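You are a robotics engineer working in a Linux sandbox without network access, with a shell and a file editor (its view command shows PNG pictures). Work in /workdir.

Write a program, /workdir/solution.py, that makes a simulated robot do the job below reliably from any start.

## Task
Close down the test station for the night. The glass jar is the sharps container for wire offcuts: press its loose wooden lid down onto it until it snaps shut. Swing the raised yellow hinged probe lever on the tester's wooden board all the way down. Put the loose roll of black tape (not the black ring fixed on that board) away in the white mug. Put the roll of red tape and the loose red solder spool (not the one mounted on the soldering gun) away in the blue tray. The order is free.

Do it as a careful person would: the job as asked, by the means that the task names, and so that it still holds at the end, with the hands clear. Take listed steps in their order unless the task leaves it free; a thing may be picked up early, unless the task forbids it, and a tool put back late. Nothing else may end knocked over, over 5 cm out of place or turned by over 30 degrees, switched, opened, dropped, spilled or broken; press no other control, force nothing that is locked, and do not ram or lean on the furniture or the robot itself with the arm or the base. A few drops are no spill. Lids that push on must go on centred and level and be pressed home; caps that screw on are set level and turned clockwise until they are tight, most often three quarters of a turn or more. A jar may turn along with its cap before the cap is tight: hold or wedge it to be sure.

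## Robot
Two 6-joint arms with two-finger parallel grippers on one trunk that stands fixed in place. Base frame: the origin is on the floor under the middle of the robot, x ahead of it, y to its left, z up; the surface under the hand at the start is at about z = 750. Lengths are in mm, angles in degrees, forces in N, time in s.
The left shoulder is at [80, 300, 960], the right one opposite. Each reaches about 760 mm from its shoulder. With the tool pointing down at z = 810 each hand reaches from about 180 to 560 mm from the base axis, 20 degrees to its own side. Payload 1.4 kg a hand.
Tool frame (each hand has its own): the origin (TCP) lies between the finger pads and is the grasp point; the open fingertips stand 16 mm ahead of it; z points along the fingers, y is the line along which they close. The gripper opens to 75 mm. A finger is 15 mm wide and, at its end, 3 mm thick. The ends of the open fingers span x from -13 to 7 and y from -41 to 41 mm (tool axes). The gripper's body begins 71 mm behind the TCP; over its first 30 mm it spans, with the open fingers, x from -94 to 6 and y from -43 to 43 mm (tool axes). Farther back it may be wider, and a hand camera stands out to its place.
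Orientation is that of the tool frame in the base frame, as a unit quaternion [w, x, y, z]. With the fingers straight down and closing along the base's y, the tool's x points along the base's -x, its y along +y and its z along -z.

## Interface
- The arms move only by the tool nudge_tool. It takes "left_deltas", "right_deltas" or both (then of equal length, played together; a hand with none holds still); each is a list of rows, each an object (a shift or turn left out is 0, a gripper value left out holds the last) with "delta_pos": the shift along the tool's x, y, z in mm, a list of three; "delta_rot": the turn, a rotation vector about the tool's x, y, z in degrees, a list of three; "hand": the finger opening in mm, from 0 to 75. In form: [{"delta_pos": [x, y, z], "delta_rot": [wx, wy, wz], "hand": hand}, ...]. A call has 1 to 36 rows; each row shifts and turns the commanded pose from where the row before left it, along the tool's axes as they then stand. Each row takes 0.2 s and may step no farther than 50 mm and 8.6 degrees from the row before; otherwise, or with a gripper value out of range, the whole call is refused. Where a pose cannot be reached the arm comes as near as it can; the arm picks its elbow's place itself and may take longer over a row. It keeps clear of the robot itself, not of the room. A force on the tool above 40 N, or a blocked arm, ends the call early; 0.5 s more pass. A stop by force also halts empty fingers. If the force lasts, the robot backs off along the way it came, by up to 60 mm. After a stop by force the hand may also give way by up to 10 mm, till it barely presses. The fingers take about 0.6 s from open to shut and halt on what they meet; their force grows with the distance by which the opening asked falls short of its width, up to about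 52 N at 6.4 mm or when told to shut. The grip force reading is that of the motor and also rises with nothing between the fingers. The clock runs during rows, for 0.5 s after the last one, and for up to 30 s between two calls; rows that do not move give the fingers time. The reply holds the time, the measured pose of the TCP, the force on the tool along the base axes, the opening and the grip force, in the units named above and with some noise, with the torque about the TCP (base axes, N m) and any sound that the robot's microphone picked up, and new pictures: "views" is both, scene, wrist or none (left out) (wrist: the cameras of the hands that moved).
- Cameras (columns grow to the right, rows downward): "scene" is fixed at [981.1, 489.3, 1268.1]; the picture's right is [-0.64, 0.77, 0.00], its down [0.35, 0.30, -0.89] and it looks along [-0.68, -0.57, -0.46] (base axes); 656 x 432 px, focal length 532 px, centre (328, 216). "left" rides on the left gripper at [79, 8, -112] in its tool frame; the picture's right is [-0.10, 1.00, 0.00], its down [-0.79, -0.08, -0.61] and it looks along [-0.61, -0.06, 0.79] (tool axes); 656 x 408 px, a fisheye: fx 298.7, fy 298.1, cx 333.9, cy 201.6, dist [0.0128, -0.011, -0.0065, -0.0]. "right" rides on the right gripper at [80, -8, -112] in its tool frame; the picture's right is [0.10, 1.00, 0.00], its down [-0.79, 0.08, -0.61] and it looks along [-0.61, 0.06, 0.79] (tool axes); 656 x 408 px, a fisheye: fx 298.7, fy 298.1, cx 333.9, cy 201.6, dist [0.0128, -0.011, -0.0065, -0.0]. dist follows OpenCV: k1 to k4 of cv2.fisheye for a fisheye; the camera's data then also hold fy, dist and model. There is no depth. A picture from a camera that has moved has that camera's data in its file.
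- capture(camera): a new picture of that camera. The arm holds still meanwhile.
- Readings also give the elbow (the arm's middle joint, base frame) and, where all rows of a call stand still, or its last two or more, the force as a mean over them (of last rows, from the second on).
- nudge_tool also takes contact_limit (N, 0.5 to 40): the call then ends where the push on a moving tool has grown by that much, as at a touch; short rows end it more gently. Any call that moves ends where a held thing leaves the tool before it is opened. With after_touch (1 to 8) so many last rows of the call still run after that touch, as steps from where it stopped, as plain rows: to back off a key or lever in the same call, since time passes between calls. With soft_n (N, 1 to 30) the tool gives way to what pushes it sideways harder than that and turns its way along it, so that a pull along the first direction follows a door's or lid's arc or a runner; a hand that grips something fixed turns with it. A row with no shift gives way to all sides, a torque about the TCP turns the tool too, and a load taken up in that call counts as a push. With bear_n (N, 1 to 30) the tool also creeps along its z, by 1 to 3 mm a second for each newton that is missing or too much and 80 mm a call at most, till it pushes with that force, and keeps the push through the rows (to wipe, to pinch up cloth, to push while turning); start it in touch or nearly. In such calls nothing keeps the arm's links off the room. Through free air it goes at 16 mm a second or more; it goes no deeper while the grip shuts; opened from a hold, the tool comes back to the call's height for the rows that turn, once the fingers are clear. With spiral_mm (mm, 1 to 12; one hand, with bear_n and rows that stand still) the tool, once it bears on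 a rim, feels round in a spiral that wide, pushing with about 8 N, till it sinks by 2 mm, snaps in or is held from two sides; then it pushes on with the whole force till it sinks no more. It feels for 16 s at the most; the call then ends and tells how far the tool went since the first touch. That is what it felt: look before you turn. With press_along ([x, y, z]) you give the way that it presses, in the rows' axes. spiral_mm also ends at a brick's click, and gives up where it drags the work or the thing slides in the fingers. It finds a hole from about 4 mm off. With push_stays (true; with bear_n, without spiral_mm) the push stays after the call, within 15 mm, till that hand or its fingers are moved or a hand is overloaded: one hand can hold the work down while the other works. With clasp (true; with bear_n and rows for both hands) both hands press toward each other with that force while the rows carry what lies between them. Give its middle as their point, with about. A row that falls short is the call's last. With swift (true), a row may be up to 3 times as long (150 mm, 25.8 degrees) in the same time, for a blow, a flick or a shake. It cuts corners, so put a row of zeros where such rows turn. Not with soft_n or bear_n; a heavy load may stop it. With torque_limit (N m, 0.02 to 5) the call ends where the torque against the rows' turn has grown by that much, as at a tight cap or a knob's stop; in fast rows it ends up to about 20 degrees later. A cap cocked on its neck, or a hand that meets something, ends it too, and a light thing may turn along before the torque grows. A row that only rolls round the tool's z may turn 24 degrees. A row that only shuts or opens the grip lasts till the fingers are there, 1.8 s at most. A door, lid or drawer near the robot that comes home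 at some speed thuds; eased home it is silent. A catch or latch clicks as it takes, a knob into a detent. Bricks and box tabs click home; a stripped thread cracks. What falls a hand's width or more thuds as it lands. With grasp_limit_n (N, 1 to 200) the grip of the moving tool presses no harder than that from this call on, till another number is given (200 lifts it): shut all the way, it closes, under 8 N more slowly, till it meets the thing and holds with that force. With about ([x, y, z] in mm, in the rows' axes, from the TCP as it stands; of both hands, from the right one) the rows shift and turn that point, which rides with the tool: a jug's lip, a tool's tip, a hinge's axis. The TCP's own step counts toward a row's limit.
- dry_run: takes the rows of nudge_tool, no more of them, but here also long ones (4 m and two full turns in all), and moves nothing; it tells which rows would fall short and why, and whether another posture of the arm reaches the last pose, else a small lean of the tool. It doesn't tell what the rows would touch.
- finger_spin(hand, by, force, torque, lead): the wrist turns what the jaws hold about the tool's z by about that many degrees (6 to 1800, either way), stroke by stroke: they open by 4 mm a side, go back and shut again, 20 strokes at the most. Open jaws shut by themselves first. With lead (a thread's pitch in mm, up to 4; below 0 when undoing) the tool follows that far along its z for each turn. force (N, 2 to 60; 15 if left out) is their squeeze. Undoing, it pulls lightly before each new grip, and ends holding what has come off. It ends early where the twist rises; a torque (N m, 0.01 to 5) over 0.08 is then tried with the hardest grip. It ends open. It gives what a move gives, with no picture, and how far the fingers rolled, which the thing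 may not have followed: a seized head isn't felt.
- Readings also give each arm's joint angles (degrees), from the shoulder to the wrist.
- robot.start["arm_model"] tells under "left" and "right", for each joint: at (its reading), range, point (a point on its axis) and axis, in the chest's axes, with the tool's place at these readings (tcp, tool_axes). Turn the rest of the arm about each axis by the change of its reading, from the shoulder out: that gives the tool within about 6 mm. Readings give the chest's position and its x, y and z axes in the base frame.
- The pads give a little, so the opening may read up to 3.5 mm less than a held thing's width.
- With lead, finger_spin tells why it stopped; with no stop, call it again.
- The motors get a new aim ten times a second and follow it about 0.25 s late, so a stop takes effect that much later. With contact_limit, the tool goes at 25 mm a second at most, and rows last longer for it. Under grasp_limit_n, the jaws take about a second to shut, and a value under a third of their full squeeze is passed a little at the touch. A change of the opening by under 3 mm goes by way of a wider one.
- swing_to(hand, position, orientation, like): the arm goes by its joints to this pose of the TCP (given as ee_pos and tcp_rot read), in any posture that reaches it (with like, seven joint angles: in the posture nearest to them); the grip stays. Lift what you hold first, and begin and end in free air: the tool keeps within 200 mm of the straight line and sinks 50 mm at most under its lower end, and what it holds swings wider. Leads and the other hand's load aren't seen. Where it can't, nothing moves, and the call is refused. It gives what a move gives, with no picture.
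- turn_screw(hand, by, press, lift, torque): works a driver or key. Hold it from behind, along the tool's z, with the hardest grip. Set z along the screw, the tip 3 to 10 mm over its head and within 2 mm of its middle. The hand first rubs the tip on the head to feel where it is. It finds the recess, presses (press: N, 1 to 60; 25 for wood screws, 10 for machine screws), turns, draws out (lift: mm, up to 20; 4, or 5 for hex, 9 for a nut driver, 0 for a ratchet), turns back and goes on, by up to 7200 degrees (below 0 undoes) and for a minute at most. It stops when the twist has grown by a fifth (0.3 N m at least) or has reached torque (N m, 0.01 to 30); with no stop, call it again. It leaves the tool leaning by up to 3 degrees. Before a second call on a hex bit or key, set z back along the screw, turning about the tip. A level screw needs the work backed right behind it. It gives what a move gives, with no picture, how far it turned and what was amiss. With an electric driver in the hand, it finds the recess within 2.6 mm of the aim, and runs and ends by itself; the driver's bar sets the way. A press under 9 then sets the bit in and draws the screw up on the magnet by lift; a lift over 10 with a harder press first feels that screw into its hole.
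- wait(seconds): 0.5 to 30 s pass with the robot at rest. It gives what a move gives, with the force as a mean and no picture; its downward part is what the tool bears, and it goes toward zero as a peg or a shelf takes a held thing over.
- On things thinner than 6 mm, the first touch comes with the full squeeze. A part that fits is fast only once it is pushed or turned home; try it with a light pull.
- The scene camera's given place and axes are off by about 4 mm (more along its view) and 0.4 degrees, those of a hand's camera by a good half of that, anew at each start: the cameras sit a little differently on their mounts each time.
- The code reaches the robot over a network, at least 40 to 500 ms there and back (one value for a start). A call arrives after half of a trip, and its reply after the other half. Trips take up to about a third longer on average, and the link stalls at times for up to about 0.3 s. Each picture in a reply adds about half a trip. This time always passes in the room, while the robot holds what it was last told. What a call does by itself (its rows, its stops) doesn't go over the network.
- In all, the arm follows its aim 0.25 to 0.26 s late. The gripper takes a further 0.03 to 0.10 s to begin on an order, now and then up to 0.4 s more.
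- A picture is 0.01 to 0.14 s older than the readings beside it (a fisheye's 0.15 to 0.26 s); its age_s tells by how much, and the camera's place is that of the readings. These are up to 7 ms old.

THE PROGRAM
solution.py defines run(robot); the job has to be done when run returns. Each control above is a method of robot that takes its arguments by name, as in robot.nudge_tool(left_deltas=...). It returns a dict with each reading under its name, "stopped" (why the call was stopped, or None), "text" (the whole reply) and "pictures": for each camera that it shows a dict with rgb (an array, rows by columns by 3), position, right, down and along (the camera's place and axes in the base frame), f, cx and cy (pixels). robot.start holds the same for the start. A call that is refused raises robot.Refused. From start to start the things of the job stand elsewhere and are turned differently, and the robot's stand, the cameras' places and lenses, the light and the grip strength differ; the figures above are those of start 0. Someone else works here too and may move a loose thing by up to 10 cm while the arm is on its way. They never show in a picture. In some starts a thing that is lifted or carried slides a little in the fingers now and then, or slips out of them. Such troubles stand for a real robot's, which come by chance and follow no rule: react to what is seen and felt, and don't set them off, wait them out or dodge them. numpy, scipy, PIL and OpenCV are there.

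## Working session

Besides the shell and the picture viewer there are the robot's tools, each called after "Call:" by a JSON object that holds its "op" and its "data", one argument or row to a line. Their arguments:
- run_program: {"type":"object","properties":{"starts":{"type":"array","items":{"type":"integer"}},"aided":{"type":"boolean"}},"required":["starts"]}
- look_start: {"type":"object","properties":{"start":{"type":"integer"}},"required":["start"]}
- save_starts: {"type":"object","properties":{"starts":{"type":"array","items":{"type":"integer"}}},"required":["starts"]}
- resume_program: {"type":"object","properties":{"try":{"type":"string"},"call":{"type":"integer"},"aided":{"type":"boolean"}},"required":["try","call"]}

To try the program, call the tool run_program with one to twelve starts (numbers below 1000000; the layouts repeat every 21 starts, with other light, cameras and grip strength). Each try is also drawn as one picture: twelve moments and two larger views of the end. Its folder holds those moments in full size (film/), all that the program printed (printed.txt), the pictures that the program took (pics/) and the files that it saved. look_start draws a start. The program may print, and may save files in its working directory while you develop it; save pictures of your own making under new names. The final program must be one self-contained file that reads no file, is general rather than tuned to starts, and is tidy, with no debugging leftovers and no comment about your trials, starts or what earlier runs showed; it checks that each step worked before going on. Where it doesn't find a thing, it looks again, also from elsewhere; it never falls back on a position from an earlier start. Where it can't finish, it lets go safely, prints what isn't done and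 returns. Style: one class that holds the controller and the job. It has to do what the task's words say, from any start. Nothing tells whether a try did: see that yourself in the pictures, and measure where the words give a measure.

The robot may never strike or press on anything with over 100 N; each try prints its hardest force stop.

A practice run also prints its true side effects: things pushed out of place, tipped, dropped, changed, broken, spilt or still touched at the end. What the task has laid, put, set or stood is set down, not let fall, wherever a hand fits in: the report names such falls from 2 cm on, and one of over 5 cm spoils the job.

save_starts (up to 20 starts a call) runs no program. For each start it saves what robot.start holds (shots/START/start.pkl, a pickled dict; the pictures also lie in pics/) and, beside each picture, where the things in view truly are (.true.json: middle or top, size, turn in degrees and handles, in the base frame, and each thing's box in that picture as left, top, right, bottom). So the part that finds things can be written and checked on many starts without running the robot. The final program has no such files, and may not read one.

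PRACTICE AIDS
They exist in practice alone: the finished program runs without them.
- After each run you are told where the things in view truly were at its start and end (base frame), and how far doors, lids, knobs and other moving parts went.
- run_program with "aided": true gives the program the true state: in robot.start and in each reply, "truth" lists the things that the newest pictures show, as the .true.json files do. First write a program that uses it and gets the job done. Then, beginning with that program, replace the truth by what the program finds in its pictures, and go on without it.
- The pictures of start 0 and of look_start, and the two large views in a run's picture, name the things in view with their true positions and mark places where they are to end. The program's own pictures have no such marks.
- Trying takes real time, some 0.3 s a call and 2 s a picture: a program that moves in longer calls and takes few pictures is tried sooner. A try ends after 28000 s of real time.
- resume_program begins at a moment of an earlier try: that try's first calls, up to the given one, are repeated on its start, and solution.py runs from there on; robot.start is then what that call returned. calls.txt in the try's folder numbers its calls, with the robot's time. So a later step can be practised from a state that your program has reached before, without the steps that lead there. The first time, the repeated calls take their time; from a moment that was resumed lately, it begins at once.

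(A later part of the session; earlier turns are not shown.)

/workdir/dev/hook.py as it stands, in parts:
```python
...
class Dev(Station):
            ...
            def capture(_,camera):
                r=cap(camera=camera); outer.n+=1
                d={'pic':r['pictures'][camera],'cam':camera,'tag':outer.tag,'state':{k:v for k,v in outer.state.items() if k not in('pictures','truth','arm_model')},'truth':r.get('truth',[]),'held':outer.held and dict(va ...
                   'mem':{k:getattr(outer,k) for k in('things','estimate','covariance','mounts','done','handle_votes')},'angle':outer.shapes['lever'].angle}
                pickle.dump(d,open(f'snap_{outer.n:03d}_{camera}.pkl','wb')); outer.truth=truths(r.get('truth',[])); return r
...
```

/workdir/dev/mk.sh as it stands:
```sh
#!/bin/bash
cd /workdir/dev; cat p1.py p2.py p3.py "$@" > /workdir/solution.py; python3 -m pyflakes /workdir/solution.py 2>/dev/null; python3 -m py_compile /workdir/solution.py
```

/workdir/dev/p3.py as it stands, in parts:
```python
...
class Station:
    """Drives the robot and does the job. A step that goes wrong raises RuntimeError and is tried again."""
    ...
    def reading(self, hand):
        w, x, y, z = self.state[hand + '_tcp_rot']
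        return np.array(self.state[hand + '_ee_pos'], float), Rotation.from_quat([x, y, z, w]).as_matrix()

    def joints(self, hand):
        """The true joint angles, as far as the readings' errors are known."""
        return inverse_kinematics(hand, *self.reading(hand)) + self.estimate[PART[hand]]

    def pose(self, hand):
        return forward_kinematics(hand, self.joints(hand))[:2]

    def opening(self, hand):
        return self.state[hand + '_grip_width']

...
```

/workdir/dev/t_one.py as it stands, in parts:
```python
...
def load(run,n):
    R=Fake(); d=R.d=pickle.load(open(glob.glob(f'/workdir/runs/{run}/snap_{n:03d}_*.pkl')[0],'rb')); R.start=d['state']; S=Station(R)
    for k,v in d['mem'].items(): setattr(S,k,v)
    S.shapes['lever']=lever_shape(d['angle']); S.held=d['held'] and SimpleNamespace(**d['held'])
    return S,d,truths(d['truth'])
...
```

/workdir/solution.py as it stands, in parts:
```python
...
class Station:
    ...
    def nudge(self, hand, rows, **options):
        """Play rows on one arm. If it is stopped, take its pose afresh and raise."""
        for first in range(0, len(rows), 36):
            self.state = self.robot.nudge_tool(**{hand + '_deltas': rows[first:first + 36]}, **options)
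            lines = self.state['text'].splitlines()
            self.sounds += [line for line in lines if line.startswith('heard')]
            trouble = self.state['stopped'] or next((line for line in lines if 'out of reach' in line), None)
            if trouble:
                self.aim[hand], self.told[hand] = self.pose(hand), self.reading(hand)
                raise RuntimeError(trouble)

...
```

View /workdir/runs/038_start4410/film.png

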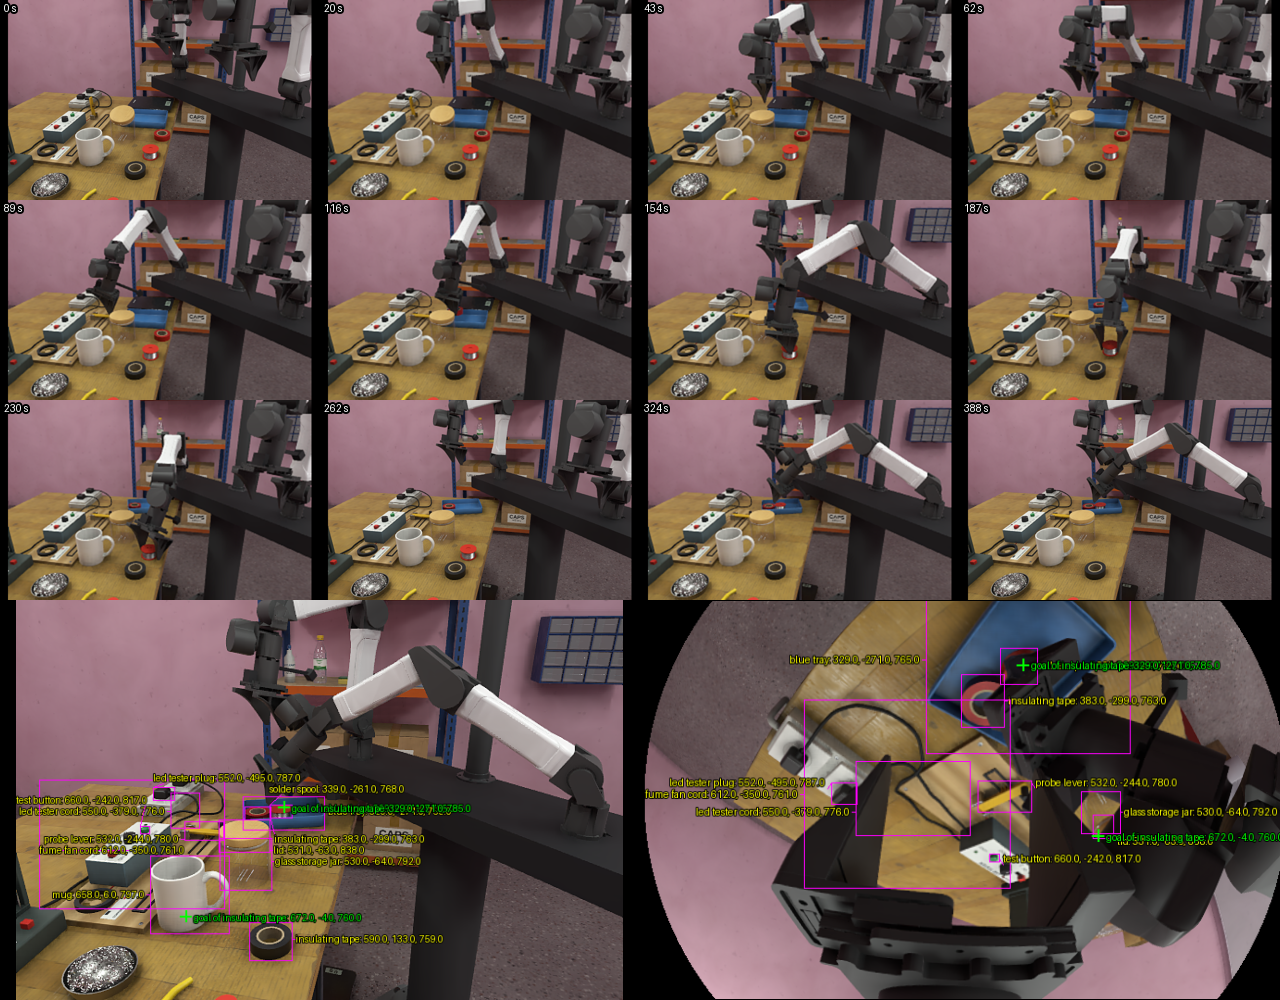

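```bash
cd /workdir/runs/038_start4410; cp /workdir/solution.py /workdir/dev/final_b.py; head -14 printed.txt | cut -c1-260; sed -n 70,135p calls.txt | sed 's/nudge_tool/n/; s/ s / /' | tr '\n' ';'; echo; ls pics | grep png | tr '\n' ' '; cat /workdir/dev/snaps.py; cat /workdir/dev/hook.py
```

```text
spool: the tray is not where it was
spool: something lies under the spool
spool: something lies under the spool
spool: left hand out of reach, approached as far as the arm can: row 23 (row 23: the arm would meet the other arm; short by 8.0 mm and 1.0 degrees)
recovery: left hand out of reach, approached as far as the arm can: row 1 (row 1: the arm would meet the other arm; short by 12.0 mm and 2.0 degrees)
recovery: left hand out of reach, approached as far as the arm can: row 1 (row 1: the arm would meet the other arm; short by 20.0 mm and 3.0 degrees)
recovery: left hand out of reach, approached as far as the arm can: row 1 (row 1: the arm would meet the other arm; short by 20.0 mm and 3.0 degrees)
recovery: left hand out of reach, approached as far as the arm can: row 1 (row 1: the arm would meet the other arm; short by 19.0 mm and 3.0 degrees)
black tape: left hand out of reach, approached as far as the arm can: row 1 (row 1: the arm would meet the other arm; short by 29.0 mm and 2.0 degrees)
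recovery: left hand out of reach, approached as far as the arm can: row 1 (row 1: the arm would meet the other arm; short by 26.0 mm and 2.0 degrees)
recovery: left hand out of reach, approached as far as the arm can: row 1 (row 1: the arm would meet the other arm; short by 25.0 mm and 2.0 degrees)
recovery: left hand out of reach, approached as far as the arm can: row 1 (row 1: the arm would meet the other arm; short by 26.0 mm and 2.0 degrees)
recovery: left hand out of reach, approached as far as the arm can: row 1 (row 1: the arm would meet the other arm; short by 26.0 mm and 2.0 degrees)
black tape: left hand out of reach, approached as far as the arm can: row 1 (row 1: the arm would meet the other arm; short by 40.0 mm and 2.0 degrees)
70 119.3 n;71 121.9 n;72 122.0 capture;73 124.6 n;74 127.2 n;75 130.4 n;76 130.6 capture;77 133.6 n;78 134.4 n;79 134.5 capture;80 137.4 n;81 138.9 n;82 140.3 n;83 144.4 n;84 144.5 capture;85 147.2 n;86 147.3 capture;87 149.1 n;88 153.9 n;89 155.3 n;90 157.3 n;91 158.3 n;92 160.1 n;93 163.9 n;94 164.0 capture;95 165.4 n;96 167.6 n;97 167.7 capture;98 170.4 n;99 172.7 n;100 176.9 n;101 177.0 capture;102 180.3 n;103 181.1 n;104 181.2 capture;105 184.4 n;106 186.1 n;107 187.3 n;108 193.1 n;109 193.2 capture;110 195.2 n;111 197.2 n;112 198.8 n;113 199.6 n;114 205.3 n;115 206.7 n;116 208.2 n;117 209.2 n;118 211.0 n;119 215.8 n;120 215.9 capture;121 217.9 n;122 222.4 n;123 222.5 capture;124 226.0 n;125 226.8 n;126 226.9 capture;127 229.6 n;128 231.2 n;129 232.4 n;130 238.1 n;131 238.2 capture;132 239.8 n;133 240.7 n;134 241.5 n;135 243.5 n;
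000_left.png 000_right.png 000_scene.png 005_right.png 010_left.png 012_scene.png 016_right.png 018_right.png 040_right.png 043_right.png 052_right.png 056_right.png 060_right.png 071_right.png 075_right.png 078_right.png 084_right.png 090_right.png 095_left.png 099_left.png 105_left.png 107_left.png 117_scene.png 120_left.png 125_right.png 128_right.png 134_right.png 147_scene.png 150_right.png 153_right.png 159_right.png 174_scene.png 177_left.png 180_left.png import pickle,glob,cv2,numpy as np,sys
run=sys.argv[1]; ims=[]
for n in sys.argv[2:]:
    f=glob.glob(f'/workdir/runs/{run}/snap_{int(n):03d}_*.pkl')[0]; im=np.ascontiguousarray(pickle.load(open(f,'rb'))['pic']['rgb'][:408,88:568]); cv2.putText(im,n,(5,20),0,.7,(255,255,255),2); ims.append(im)
while len(ims)%3 and len(ims)>3: ims.append(ims[0]*0)
cv2.imwrite('/workdir/dev/z.png',np.vstack([np.hstack(ims[i:i+3]) for i in range(0,len(ims),3)])[:,:,::-1])


import pickle, time, sys
np.set_printoptions(precision=1,suppress=True,linewidth=170)
def truths(L):
    T={}
    for t in L:
        n=t['name']; c=np.array(t['centre'],float)
        if n=='insulating tape': T.setdefault('tapes',[]).append(c)
        elif n=='probe lever': T['lever']=np.array(t['pivot']); T['angle']=t['now']
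        elif n=='lid': T[n]=c; T['tilt']=t['tilt']
        elif n=='glass storage jar': T['jar']=c
        elif n=='mug': T[n]=c-19*direction(t['yaw'])+[0,0,.5]; T['myaw']=t['yaw']%360
        elif n=='blue tray': T['tray']=c
        elif n=='solder spool': T['spool']=c
    return T
class Dev(Station):
    n=0; truth={}
    def log(s,*a):
        with open('log.txt','a') as f: print(f"[{s.state['clock']:.0f}]",*a,file=f)
    def __init__(s,robot):
        super().__init__(robot); cap=robot.capture; outer=s
        class R:
            def __getattr__(_,k): return getattr(robot,k)
            def capture(_,camera):
                r=cap(camera=camera); outer.n+=1
                d={'pic':r['pictures'][camera],'cam':camera,'tag':outer.tag,'state':{k:v for k,v in outer.state.items() if k not in('pictures','truth','arm_model')},'truth':r.get('truth',[]),'held':outer.held and dict(vars(outer.held)),
                   'mem':{k:getattr(outer,k) for k in('things','estimate','covariance','mounts','done','handle_votes')},'angle':outer.shapes['lever'].angle}
                pickle.dump(d,open(f'snap_{outer.n:03d}_{camera}.pkl','wb')); outer.truth=truths(r.get('truth',[])); return r
        s.robot=R(); s.tag=''
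    def nudge(s,hand,rows,**o):
        try: super().nudge(hand,rows,**o)
        finally:
            f=sys._getframe(1); names=[]
            while f and len(names)<5: names.append(f.f_code.co_name); f=f.f_back
            p,R=s.pose(hand); keys=('clock','_ee_pos','_tcp_rot','_contact_force','_mean force','_ft_torque','_grip_width','_grasp_force','_joint angles','_elbow','chest','joints allow')
            s.log('/'.join(n for n in names[::-1] if n not in('follow','move','attempt','close_down','run','nudge','see_through','wrapped')),hand[0],len(rows),'aim',s.aim[hand][0],'err',p-s.aim[hand][0],'w',s.opening(hand),*[l for l in s.state['text'].split('\n') if not any(k in l.split(':')[0] for k in keys)])
    def look(s,cam):
        seen=super().look(cam); out=[]; T=s.truth
        for k,v in seen.items():
            p=s.things[k].position; c=T.get('tapes',[]) if 'tape' in k else [T[k]] if k in T else []
            out.append(f"{k[:5]}:{v.score:.2f}"+('[%.0f,%.0f,%.0f]'%tuple(p) if not c else '(%.0f,%.0f,%.0f)'%tuple(min((p-x for x in c),key=np.linalg.norm)))+(f' s{slope(v.axes[:,2]):.0f}@{bearing(v.axes[:,2]):.0f}' if k=='lid' else ''))
        s.log(f'LOOK {s.n}',cam,*out,*([f"TRUE lid {T['lid']} {T['tilt']} jar {T.get('jar')}"] if s.tag=='lid' and 'lid' in T else []),*([f'HELD {s.held.offset} lean {slope(s.pose(cam)[1]@s.held.turn[:,2]):.0f}'] if s.held and cam==s.held.hand else [])); return seen
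    def reset(s,name,position,axes,doubt):
        if name in s.things: s.log('PLACE',name,s.things[name].position,'->',position,doubt)
        super().reset(name,position,axes,doubt)
    def see_lever(s,hand):
        a=super().see_lever(hand); s.log('LEVER',s.n,a,'true',s.truth.get('angle')); return a
    def attempt(s,label,step,*a):
        if label!='recovery': s.tag=label
        s.log('=====',label)
        def wrapped():
            try: step(*a)
            except Exception as e: s.log('TROUBLE',label,repr(e)); raise
        return super().attempt(label,wrapped)
    def plan_pick(s,name,into):
        t=time.process_time(); r=super().plan_pick(name,into); p=s.grasp_position(name,s.things[name].position,r[2])
        s.log('PLAN','handle',s.handle_votes.argmax()*6,s.truth.get('myaw'),r[0],'tilt',r[1],'head %.0f'%bearing(-r[2][:,0]),'clear %.0f'%clearance(p+hand_points(75)@r[2].T,s.posts([name])),'%.1fs'%(time.process_time()-t)); return r
def run(robot):
    Dev(robot).close_down()
```

```bash
cd /workdir/dev; cat > mont.py <<'E'
import sys,glob,json,cv2,numpy as np
run=sys.argv[1]; ims=[]
for n in sys.argv[2:]:
    f=glob.glob(f'/workdir/runs/{run}/pics/{int(n):03d}_*.png')[0]; im=cv2.imread(f)[:408,68:588]; im=cv2.resize(im,(416,326),interpolation=cv2.INTER_AREA)
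    cv2.putText(im,f.split('/')[-1][:-4],(5,20),0,.6,(0,255,255),2); ims.append(im)
while len(ims)%3: ims.append(ims[0]*0)
cv2.imwrite('z.png',np.vstack([np.hstack(ims[i:i+3]) for i in range(0,len(ims),3)]))
E
python3 mont.py 038_start4410 78 84 90 95 99 105; grep -n capture ../runs/038_start4410/calls.txt | sed -n 9,22p | cut -d: -f2 | tr '\n' ';'; sed -n 56,71p ../runs/038_start4410/calls.txt | tr '\n' ';'; cat e13.py; sed -n 1,40p replay.py
```

```text
46 65.5 s capture;49 69.8 s capture;57 93.2 s capture;60 100.9 s capture;62 104.3 s capture;67 114.6 s capture;72 122.0 s capture;76 130.6 s capture;79 134.5 s capture;84 144.5 s capture;86 147.3 s capture;94 164.0 s capture;97 167.7 s capture;101 177.0 s capture;56 93.0 s nudge_tool;57 93.2 s capture;58 96.6 s nudge_tool;59 100.8 s nudge_tool;60 100.9 s capture;61 104.2 s nudge_tool;62 104.3 s capture;63 107.2 s nudge_tool;64 108.8 s nudge_tool;65 110.0 s nudge_tool;66 114.5 s nudge_tool;67 114.6 s capture;68 116.2 s nudge_tool;69 118.2 s nudge_tool;70 119.3 s nudge_tool;71 121.9 s nudge_tool;def run(robot):
    s=Dev(robot); T=truths(s.robot.capture(camera='scene')['truth']); print('lid',T.get('lid'),T.get('tilt'),'jar',T.get('jar'),'tip',s.fingertip('right'))
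"""replay recorded pictures through the filter; compare with truth"""
import sys,pickle,glob,time,numpy as np
exec(''.join(open(f'/workdir/dev/p{i}.py').read() for i in (1,2,3)))
np.set_printoptions(precision=1,suppress=True,linewidth=190)
def truths(L,S=None):
    T={}
    for t in L:
        n=t['name']; c=np.array(t['centre'],float)
        if n=='insulating tape': T.setdefault('tapes',[]).append(c)
        elif n=='probe lever': T['lever']=np.array(t['pivot']); T['angle']=t['now']
        elif n=='lid': T[n]=c
        elif n=='glass storage jar': T['jar']=c
        elif n=='mug': T[n]=c-19*direction(t['yaw'])+[0,0,.5]; T['myaw']=t['yaw']%360
        elif n=='blue tray': T['tray']=c
        elif n=='solder spool': T['spool']=c
    return T
def terr(name,p,T):
    c=T.get('tapes',[]) if 'tape' in name else [T[name]] if name in T else []
    return min((p-x for x in c),key=np.linalg.norm) if c else None
class Fake:
    def capture(s,camera): return {'pictures':{camera:s.d['pic']}}
def replay(files,show=True):
    R=Fake(); S=None
    for f in files:
        d=R.d=pickle.load(open(f,'rb'))
        if S is None: R.start=d['state']; S=Station(R)
        S.state=d['state']; S.held=d.get('held') and SimpleNamespace(**d['held'])
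        if S.held: S.things.pop(S.held.name,None)
        T=truths(d['truth']); t=time.process_time()
        if 'angle' in T: S.shapes['lever']=lever_shape(T['angle'])
        before={k:v.position.copy() for k,v in S.things.items()}
        seen=S.look(d['cam']); out=[]
        for k,v in seen.items():
            e=terr(k,S.things[k].position,T); jump=k in before and np.linalg.norm(before[k]-S.things[k].position)
            out.append(f"{k[:5]}:{v.score:.2f}/{v.seen:.1f}"+('' if e is None else '(%.0f,%.0f,%.0f)'%tuple(e))+(f'J{jump:.0f}' if jump>8 else '')+(f' s{slope(v.axes[:,2]):.0f}@{bearing(v.axes[:,2]):.0f}' if k=='lid' else ''))
        if show: print(f.split('snap_')[1][:-4],*out,flush=True)
    return S
if __name__=='__main__':
    fs=sorted(glob.glob('/workdir/runs/'+sys.argv[1]+'/snap*.pkl')); a,b=(int(x) for x in sys.argv[2:4])
    S=replay(fs[a:b]); print(S.estimate[:15]); print({h:np.array(m)[:,:3].std(0) for h,m in S.mounts.items() if m},{h:np.array(m)[:,:3].mean(0) for h,m in S.mounts.items() if m})
```

View /workdir/dev/z.png

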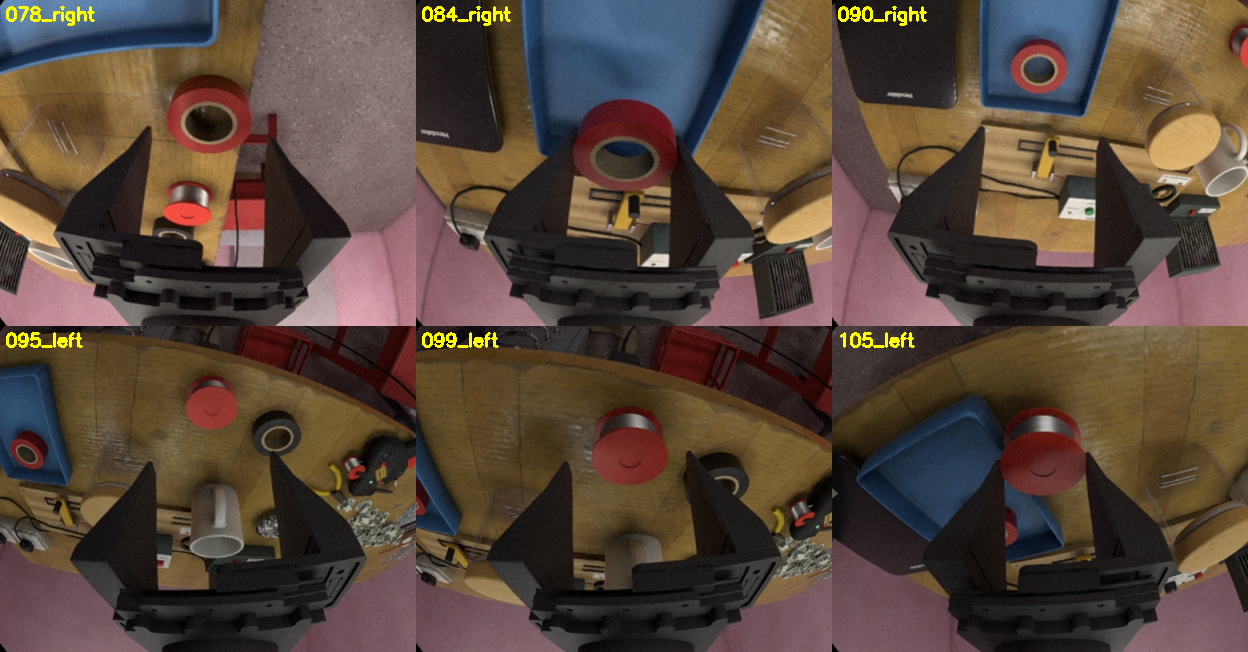

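```bash
cd /workdir/dev; cat > e14.py <<'E'
def run(robot):
    s=Dev(robot)
    for cam in ('left','right','scene'):
        r=robot.capture(camera=cam)
        cv2.imwrite(f'probe_{cam}.png', r['pictures'][cam]['rgb'][:,:,::-1])
        for t in r['truth']:
            if t['name'] in ('blue tray','solder spool','kitchen scale'): print(cam,t['name'],t['centre'],t.get('yaw'),t.get('tilt'))
    print('left',s.reading('left')[0],s.reading('left')[1][:,2],s.opening('left'),s.joints('left'))
    print(robot.start['text'][-500:])
E
./mk.sh hook.py e14.py; python3 mont.py 038_start4410 105 107 117 120 125 134
```

```text
(no output)
```

Call:
{"op": "resume_program", "data": {
  "try": "038_start4410",
  "call": 83,
  "aided": true
}}

```text
start 4410: the program ran to its end; ended at 145 s after 3 calls; force stops 0; side effects: done tray was pushed out of place; solder is still touched; picture: runs/039_start4410/film.png
truly, at the start (base frame, mm): glass storage jar middle [530.0, -64.0, 792.0], turned -135.0 degrees; probe lever middle [570.0, -281.0, 823.0], turned to 95.0 degrees (shut 0.0, open 95.0); insulating tape middle [590.0, 133.0, 759.0], turned 76.0 degrees; mug middle [658.0, 6.0, 797.0], turned 146.0 degrees; solder spool middle [506.0, 86.0, 764.0], turned -76.0 degrees; blue tray middle [385.0, -145.0, 765.0], turned -132.0 degrees; insulating tape middle [405.0, 11.0, 759.0], turned 130.0 degrees; kitchen scale tare button middle [162.0, -261.0, 769.0], slid to -0.0 (shut 0.0, open 2.0); kitchen scale middle [262.0, -283.0, 759.0], turned -135.0 degrees; lid middle [527.0, -67.0, 844.0], turned -135.0 degrees; soldering gun plug middle [490.0, 90.0, 665.0], turned -135.0 degrees
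truly, at the end (base frame, mm): glass storage jar middle [530.0, -64.0, 792.0], turned -135.0 degrees; probe lever middle [532.0, -244.0, 780.0], turned to -0.0 degrees (shut 0.0, open 95.0); insulating tape middle [590.0, 133.0, 759.0], turned 76.0 degrees; mug middle [658.0, 6.0, 797.0], turned 146.0 degrees; solder spool middle [364.0, -91.0, 786.0], turned -104.0 degrees; blue tray middle [348.0, -193.0, 765.0], turned -127.0 degrees; insulating tape middle [376.0, -218.0, 763.0], turned 51.0 degrees; lid middle [531.0, -63.0, 838.0], turned -135.0 degrees; short wire middle [526.0, -59.0, 756.0], turned -135.0 degrees; short wire middle [535.0, -68.0, 756.0], turned -135.0 degrees; short wire middle [539.0, -72.0, 756.0], turned -135.0 degrees; kitchen scale middle [246.0, -303.0, 759.0], turned -127.0 degrees; kitchen scale tare button middle [144.0, -295.0, 769.0], slid to -0.0 (shut 0.0, open 2.0); led tester cord middle [550.0, -379.0, 776.0]; test button middle [660.0, -242.0, 817.0], slid to -0.0 (shut 0.0, open 4.0); fume fan plug middle [481.0, -566.0, 787.0], turned -135.0 degrees
truly, parts that move: probe lever turns from 0 (shut) to 95 (open) degrees: 95 at the start, -0 to 95 on the way, -0 at the end; kitchen scale tare button slides from 0 (shut) to 2 (open) mm: -0 at the start, -0 to -0 on the way, -0 at the end; test button slides from 0 (shut) to 4 (open) mm: -0 at the start, -0 to -0 on the way, -0 at the end; voltage dial turns from -40 (shut) to 40 (open) degrees: 0 at the start, 0 to 0 on the way, 0 at the end; tester power switch slides from 0 (shut) to 12 (open) mm: 0 at the start, 0 to 0 on the way, 0 at the end; top bench drawer unit drawer slides from 0 (shut) to 315 (open) mm: 0 at the start, 0 to 0 on the way, 0 at the end; pliers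 handle turns from 0 (shut) to 32 (open) degrees: 17 at the start, 17 to 17 on the way, 17 at the end
left solder spool [366.0, -90.0, 786.0] -104.0 5
left blue tray [349.0, -192.0, 765.0] -128.0 0
left kitchen scale [246.0, -302.0, 759.0] -128.0 0
right solder spool [364.0, -91.0, 786.0] -104.0 5
right blue tray [348.0, -193.0, 765.0] -127.0 0
right kitchen scale [246.0, -303.0, 759.0] -127.0 0
scene solder spool [364.0, -91.0, 786.0] -104.0 5
scene blue tray [348.0, -193.0, 765.0] -127.0 0
scene kitchen scale [246.0, -303.0, 759.0] -127.0 0
left [361.3 -92.6 814.1] [ 0.2 -0.1 -1. ] 53.0 [-53.7  59.2  53.1  57.7   3.8  -0.7]
205.9, 101.0, 1094.9]
right_ee_pos: [311.4, -331.4, 981.8]
right_tcp_rot: [0.117, -0.009, 0.993, -0.005]
right_contact_force: [1.4, 0.4, 1.1]
right_ft_torque: [-0.05, 0.03, -0.04]
right_grip_width: 72.9
right_grasp_force: 0.0
right_joint angles: [-6.6, -6.9, 0.0, 109.8, 63.7, 88.9, -7.4]
right_elbow: [48.0, -299.1, 1221.9]
left joints allow a turn about the tool's z of: [120.0, -120.0]
chest position: [0.1, 0.0, 959.9]
chest axes: [[1.0, 0.0, -0.0001], [0.0, 1.0, -0.0001], [0.0001, 0.0001, 1.0]]
```

View /workdir/dev/z.png

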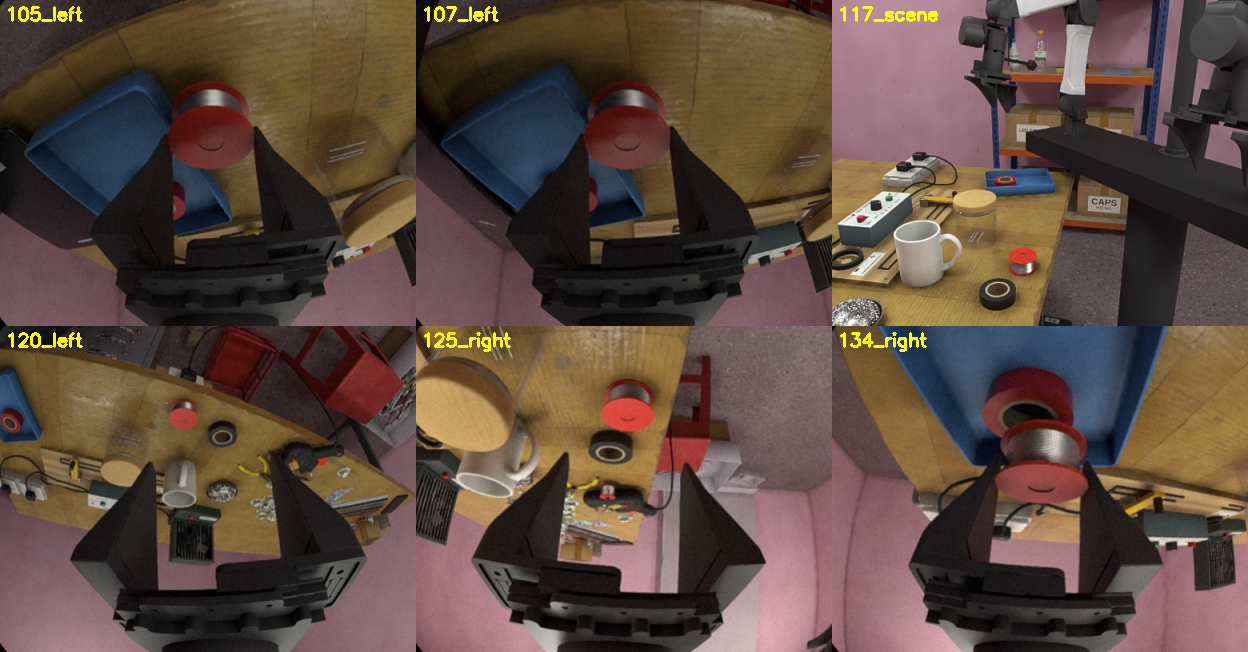

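Call:
{"op": "resume_program", "data": {
  "try": "038_start4410",
  "call": 82,
  "aided": true
}}

```text
start 4410: the program ran to its end; ended at 141 s after 3 calls; force stops 0; side effects: solder is still touched; picture: runs/040_start4410/film.png
truly, at the start (base frame, mm): glass storage jar middle [530.0, -64.0, 792.0], turned -135.0 degrees; probe lever middle [570.0, -281.0, 823.0], turned to 95.0 degrees (shut 0.0, open 95.0); insulating tape middle [590.0, 133.0, 759.0], turned 76.0 degrees; mug middle [658.0, 6.0, 797.0], turned 146.0 degrees; solder spool middle [506.0, 86.0, 764.0], turned -76.0 degrees; blue tray middle [385.0, -145.0, 765.0], turned -132.0 degrees; insulating tape middle [405.0, 11.0, 759.0], turned 130.0 degrees; kitchen scale tare button middle [162.0, -261.0, 769.0], slid to -0.0 (shut 0.0, open 2.0); kitchen scale middle [262.0, -283.0, 759.0], turned -135.0 degrees; lid middle [527.0, -67.0, 844.0], turned -135.0 degrees; soldering gun plug middle [490.0, 90.0, 665.0], turned -135.0 degrees
truly, at the end (base frame, mm): glass storage jar middle [530.0, -64.0, 792.0], turned -135.0 degrees; probe lever middle [532.0, -244.0, 780.0], turned to -0.0 degrees (shut 0.0, open 95.0); insulating tape middle [590.0, 133.0, 759.0], turned 76.0 degrees; mug middle [658.0, 6.0, 797.0], turned 146.0 degrees; solder spool middle [504.0, 84.0, 766.0], turned -75.0 degrees; blue tray middle [383.0, -149.0, 765.0], turned -132.0 degrees; insulating tape middle [412.0, -175.0, 763.0], turned 48.0 degrees; soldering gun plug middle [490.0, 90.0, 665.0], turned -135.0 degrees; short wire middle [526.0, -59.0, 756.0], turned -135.0 degrees; lid middle [531.0, -63.0, 838.0], turned -135.0 degrees; short wire middle [535.0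, -68.0, 756.0], turned -135.0 degrees; short wire middle [539.0, -72.0, 756.0], turned -135.0 degrees; kitchen scale middle [262.0, -283.0, 759.0], turned -135.0 degrees; pliers handle middle [754.0, 164.0, 755.0], turned to 17.0 degrees (shut 0.0, open 32.0); kitchen scale tare button middle [162.0, -261.0, 769.0], slid to -0.0 (shut 0.0, open 2.0); gun power switch middle [700.0, 272.0, 786.0], slid to 8.0 (shut 0.0, open 8.0)
truly, parts that move: probe lever turns from 0 (shut) to 95 (open) degrees: 95 at the start, -0 to 95 on the way, -0 at the end; kitchen scale tare button slides from 0 (shut) to 2 (open) mm: -0 at the start, -0 to -0 on the way, -0 at the end; test button slides from 0 (shut) to 4 (open) mm: -0 at the start, -0 to -0 on the way, -0 at the end; voltage dial turns from -40 (shut) to 40 (open) degrees: 0 at the start, 0 to 0 on the way, 0 at the end; tester power switch slides from 0 (shut) to 12 (open) mm: 0 at the start, 0 to 0 on the way, 0 at the end; top bench drawer unit drawer slides from 0 (shut) to 315 (open) mm: 0 at the start, 0 to 0 on the way, 0 at the end; pliers handle turns from 0 (shut) to 32 (open) degrees: 17 at the start, 17 to 17 on the way, 17 at the end; gun power switch slides from 0 (shut) to 8 (open) mm: 8 at the start, 8 to 8 on the way, 8 at the end
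left solder spool [504.0, 84.0, 766.0] -75.0 0
left blue tray [383.0, -149.0, 765.0] -132.0 0
left kitchen scale [262.0, -283.0, 759.0] -135.0 0
right solder spool [504.0, 84.0, 766.0] -75.0 0
right blue tray [383.0, -149.0, 765.0] -132.0 0
right kitchen scale [262.0, -283.0, 759.0] -135.0 0
scene solder spool [504.0, 84.0, 766.0] -75.0 0
scene blue tray [383.0, -149.0, 765.0] -132.0 0
scene kitchen scale [262.0, -283.0, 759.0] -135.0 0
left [501.4  85.1 789.4] [ 0.2 -0.1 -1. ] 54.2 [-25.8  57.2  62.5  48.3   0.1  -1.9]
left_elbow: [277.9, 195.0, 1102.9]
right_ee_pos: [311.6, -331.3, 982.0]
right_tcp_rot: [0.117, -0.009, 0.993, -0.005]
right_contact_force: [1.4, 0.4, 1.1]
right_ft_torque: [-0.05, 0.02, -0.04]
right_grip_width: 72.9
right_grasp_force: 0.0
right_joint angles: [-6.5, -6.9, 0.0, 109.8, 63.7, 88.9, -7.4]
right_elbow: [48.0, -299.1, 1221.9]
left joints allow a turn about the tool's z of: [120.0, -120.0]
chest position: [-0.0, 0.0, 959.9]
chest axes: [[1.0, 0.0, 0.0], [0.0, 1.0, 0.0], [0.0, 0.0, 1.0]]
```

```bash
cd /workdir/dev; cat > t_held.py <<'E'
import glob,pickle,numpy as np
exec(''.join(open(f'/workdir/dev/p{i}.py').read() for i in (1,2,3)))
np.set_printoptions(precision=0,suppress=True,linewidth=190)
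rows=[]
for d in sorted(glob.glob('/workdir/runs/0[23]*')):
    for f in sorted(glob.glob(d+'/snap*.pkl')):
        s=pickle.load(open(f,'rb')); h=s.get('held')
        if not h or not s['truth'] or s['cam']!=h['hand'] or len(s['mem']['estimate'])!=36: continue
        S=Station(SimpleNamespace(start=s['state'])); S.estimate=s['mem']['estimate']; p,R=S.pose(h['hand'])
        c=[np.array(t['centre']) for t in s['truth'] if t['name']==('solder spool' if h['name']=='spool' else 'insulating tape')]
        if not c: continue
        c=min(c,key=lambda c:np.linalg.norm(c-p))
        rows.append((h['name'],d.split('/')[-1],f[-13:-4],c[2],c[2]-(p+R@h['offset'])[2],S.opening(h['hand'])))
for n in ('red tape','spool','black tape'):
    r=[x for x in rows if x[0]==n]; z=np.array([x[3] for x in r]); e=np.array([x[4] for x in r])
    print(n,len(r),'z pct',np.percentile(z,[0,5,25,50,95]),'err pct',np.percentile(e,[0,5,25,50,95]))
    for x in sorted(r,key=lambda x:x[4])[:4]: print('   ',x[1:3],np.round(x[3:],1))
E
python3 t_held.py
```

```text
red tape 49 z pct [798. 802. 805. 807. 810.] err pct [-7. -5. -3. -1.  3.]
    ('024_start75', '_014_left') [801.  -7.  59.]
    ('035_start92', '014_right') [798.  -7.  59.]
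    ('025_start82', '_014_left') [798.  -5.  60.]
    ('021_start54', '_014_left') [805.  -5.  60.]
spool 47 z pct [801. 804. 806. 807. 811.] err pct [-9. -6. -4. -2.  1.]
    ('021_start58', '_022_left') [801.  -8.  52.]
    ('024_start81', '_018_left') [801.  -8.  52.]
    ('024_start77', '_019_left') [807.  -6.  52.]
    ('025_start88', '_018_left') [810.  -5.  52.]
black tape 94 z pct [864. 868. 871. 878. 893.] err pct [-11.  -4.  -2.  -1.   2.]
    ('024_start79', '_026_left') [879. -11.  60.]
    ('035_start200', '_022_left') [882.  -7.  59.]
    ('021_start58', '_026_left') [892.  -6.  61.]
    ('021_start56', '_024_left') [885.  -5.  60.]
```

Call:
{"op": "resume_program", "data": {
  "try": "038_start4410",
  "call": 81,
  "aided": true
}}

```text
start 4410: the program ran to its end; ended at 140 s after 3 calls; force stops 0; side effects: solder is still touched; picture: runs/041_start4410/film.png
truly, at the start (base frame, mm): glass storage jar middle [530.0, -64.0, 792.0], turned -135.0 degrees; probe lever middle [570.0, -281.0, 823.0], turned to 95.0 degrees (shut 0.0, open 95.0); insulating tape middle [590.0, 133.0, 759.0], turned 76.0 degrees; mug middle [658.0, 6.0, 797.0], turned 146.0 degrees; solder spool middle [506.0, 86.0, 764.0], turned -76.0 degrees; blue tray middle [385.0, -145.0, 765.0], turned -132.0 degrees; insulating tape middle [405.0, 11.0, 759.0], turned 130.0 degrees; kitchen scale tare button middle [162.0, -261.0, 769.0], slid to -0.0 (shut 0.0, open 2.0); kitchen scale middle [262.0, -283.0, 759.0], turned -135.0 degrees; lid middle [527.0, -67.0, 844.0], turned -135.0 degrees; soldering gun plug middle [490.0, 90.0, 665.0], turned -135.0 degrees
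truly, at the end (base frame, mm): glass storage jar middle [530.0, -64.0, 792.0], turned -135.0 degrees; probe lever middle [532.0, -244.0, 780.0], turned to -0.0 degrees (shut 0.0, open 95.0); insulating tape middle [590.0, 133.0, 759.0], turned 76.0 degrees; mug middle [658.0, 6.0, 797.0], turned 146.0 degrees; solder spool middle [507.0, 84.0, 764.0], turned -76.0 degrees; blue tray middle [383.0, -149.0, 765.0], turned -132.0 degrees; insulating tape middle [412.0, -175.0, 763.0], turned 48.0 degrees; soldering gun plug middle [490.0, 90.0, 665.0], turned -135.0 degrees; short wire middle [526.0, -59.0, 756.0], turned -135.0 degrees; short wire middle [535.0, -68.0, 756.0], turned -135.0 degrees; lid middle [531.0, -63.0, 838.0], turned -135.0 degrees; kitchen scale middle [262.0, -283.0, 759.0], turned -135.0 degrees; pliers handle middle [754.0, 164.0, 755.0], turned to 17.0 degrees (shut 0.0, open 32.0); kitchen scale tare button middle [162.0, -261.0, 769.0], slid to -0.0 (shut 0.0, open 2.0); long-nose pliers middle [758.0, 199.0, 755.0], turned -162.0 degrees; gun power switch middle [700.0, 272.0, 786.0], slid to 8.0 (shut 0.0, open 8.0)
truly, parts that move: probe lever turns from 0 (shut) to 95 (open) degrees: 95 at the start, -0 to 95 on the way, -0 at the end; kitchen scale tare button slides from 0 (shut) to 2 (open) mm: -0 at the start, -0 to -0 on the way, -0 at the end; test button slides from 0 (shut) to 4 (open) mm: -0 at the start, -0 to -0 on the way, -0 at the end; voltage dial turns from -40 (shut) to 40 (open) degrees: 0 at the start, 0 to 0 on the way, 0 at the end; tester power switch slides from 0 (shut) to 12 (open) mm: 0 at the start, 0 to 0 on the way, 0 at the end; top bench drawer unit drawer slides from 0 (shut) to 315 (open) mm: 0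 at the start, 0 to 0 on the way, 0 at the end; pliers handle turns from 0 (shut) to 32 (open) degrees: 17 at the start, 17 to 17 on the way, 17 at the end; gun power switch slides from 0 (shut) to 8 (open) mm: 8 at the start, 8 to 8 on the way, 8 at the end
left solder spool [507.0, 84.0, 764.0] -76.0 0
left blue tray [383.0, -149.0, 765.0] -132.0 0
left kitchen scale [262.0, -283.0, 759.0] -135.0 0
right solder spool [507.0, 84.0, 764.0] -76.0 0
right blue tray [383.0, -149.0, 765.0] -132.0 0
right kitchen scale [262.0, -283.0, 759.0] -135.0 0
scene solder spool [507.0, 84.0, 764.0] -76.0 0
scene blue tray [383.0, -149.0, 765.0] -132.0 0
scene kitchen scale [262.0, -283.0, 759.0] -135.0 0
left [503.5  84.1 769.1] [ 0.2 -0.1 -1. ] 52.3 [-25.9  59.5  63.   45.6   0.3  -1.9]
ght_ee_pos: [311.8, -331.4, 982.0]
right_tcp_rot: [0.117, -0.009, 0.993, -0.005]
right_contact_force: [1.0, 1.5, 1.3]
right_mean force: [1.46, 0.5, 1.11]
right_ft_torque: [-0.06, -0.03, -0.05]
right_grip_width: 72.9
right_grasp_force: 0.1
right_joint angles: [-6.5, -6.9, 0.0, 109.8, 63.7, 88.9, -7.4]
right_elbow: [47.9, -299.0, 1222.0]
left joints allow a turn about the tool's z of: [120.0, -120.0]
chest position: [-0.0, 0.0, 959.9]
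chest axes: [[1.0, 0.0, 0.0], [0.0, 1.0, 0.0], [0.0, 0.0, 1.0]]
```

```bash
cd /workdir/runs; grep -h "PLACE" 0[23]*/log.txt | awk '{print $3}' | sort | uniq -c; grep "PLACE tray" 0[23]*/log.txt | cut -c1-150 | head -5; cat ../dev/t_plan.py | head -30; cp ../dev/final_b.py ../solution.py
```

```text
      1 black
     67 lid
      8 mug
      3 red
      2 spool
      1 tray
022_start65/log.txt:[181] PLACE tray [ 352.3 -120.1  765.1] -> [315.8 -94.9 765. ] (100, 100, 1.0)
"""plan feasibility on the true layouts"""
from replay import *
import json
class Q: pass
def layout(s):
    T={}; tapes=[]
    for f in glob.glob(f'../shots/{s}/**/*.true.json',recursive=True):
        L=json.load(open(f)); L=L if isinstance(L,list) else L['things']; t=truths(L); tapes+=t.pop('tapes',[]); T.update(t)
        for x in L:
            if x['name']=='blue tray': T['ty']=x['yaw']
            if x['name']=='probe lever': T['ly']=bearing(np.array(x['axis']))+90
    tapes=np.unique(np.array(tapes),axis=0); i=np.linalg.norm(tapes-T['tray'],axis=1).argmin(); T['red tape']=tapes[i]; T['black tape']=tapes[1-i]
    if 'jar' in T: T['lid']=T['jar']+[0,0,47]
    q=Q(); q.start=pickle.load(open(f'../shots/{s}/start.pkl','rb')); S=Station(q)
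    for k in SHAPES: S.reset(k,T[k],rot([0,0,{'tray':T['ty']+90,'lever':T['ly']}.get(k,0)]),(1,1,1))
    S.handle_votes[int(round(T['myaw']/6))%60]=1; S.shapes['lever']=lever_shape(0); S.done={'lid','lever'}; return S
def plan_all(S):
    out=[]
    for name,into in (('red tape','tray'),('spool','tray'),('black tape','mug')):
        try:
            h,t,ax=S.plan_pick(name,into); c=S.things[name].position; p=S.grasp_position(name,c,ax)
            o=f"{name[:3]} {h[0]} t{t} a{(bearing(-ax[:,0])-bearing(c-SHOULDER[h])):.0f} c{clearance(p+hand_points(75)@ax.T,S.posts([name])):.0f}"
            if into=='tray':
                cost,centre,ax=min(S.tray_places(name,h,t),key=lambda w:w[0]+0.05*distance(w[1],p)); tr=S.things['tray']
                o+=f" ->{((centre-tr.position)@tr.axes)[:2]} c{clearance(S.grasp_position(name,centre,ax)+hand_points(2*SHAPES[name].radius+10)@ax.T,S.posts([name])):.0f}"; S.reset(name,centre,np.eye(3),(1,1,1)); S.done.add(name)
            else:
                cost,m,ax=min(S.mug_places(name,h,t),key=lambda w:w[0]); o+=f' ->t{180-slope(ax[:,2]):.0f} a{(bearing(-ax[:,0])-bearing(m-SHOULDER[h])):.0f} {cost:.0f}'
        except RuntimeError as e: o=f'!!{name} {e}'
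        out.append(o)
    return out
```

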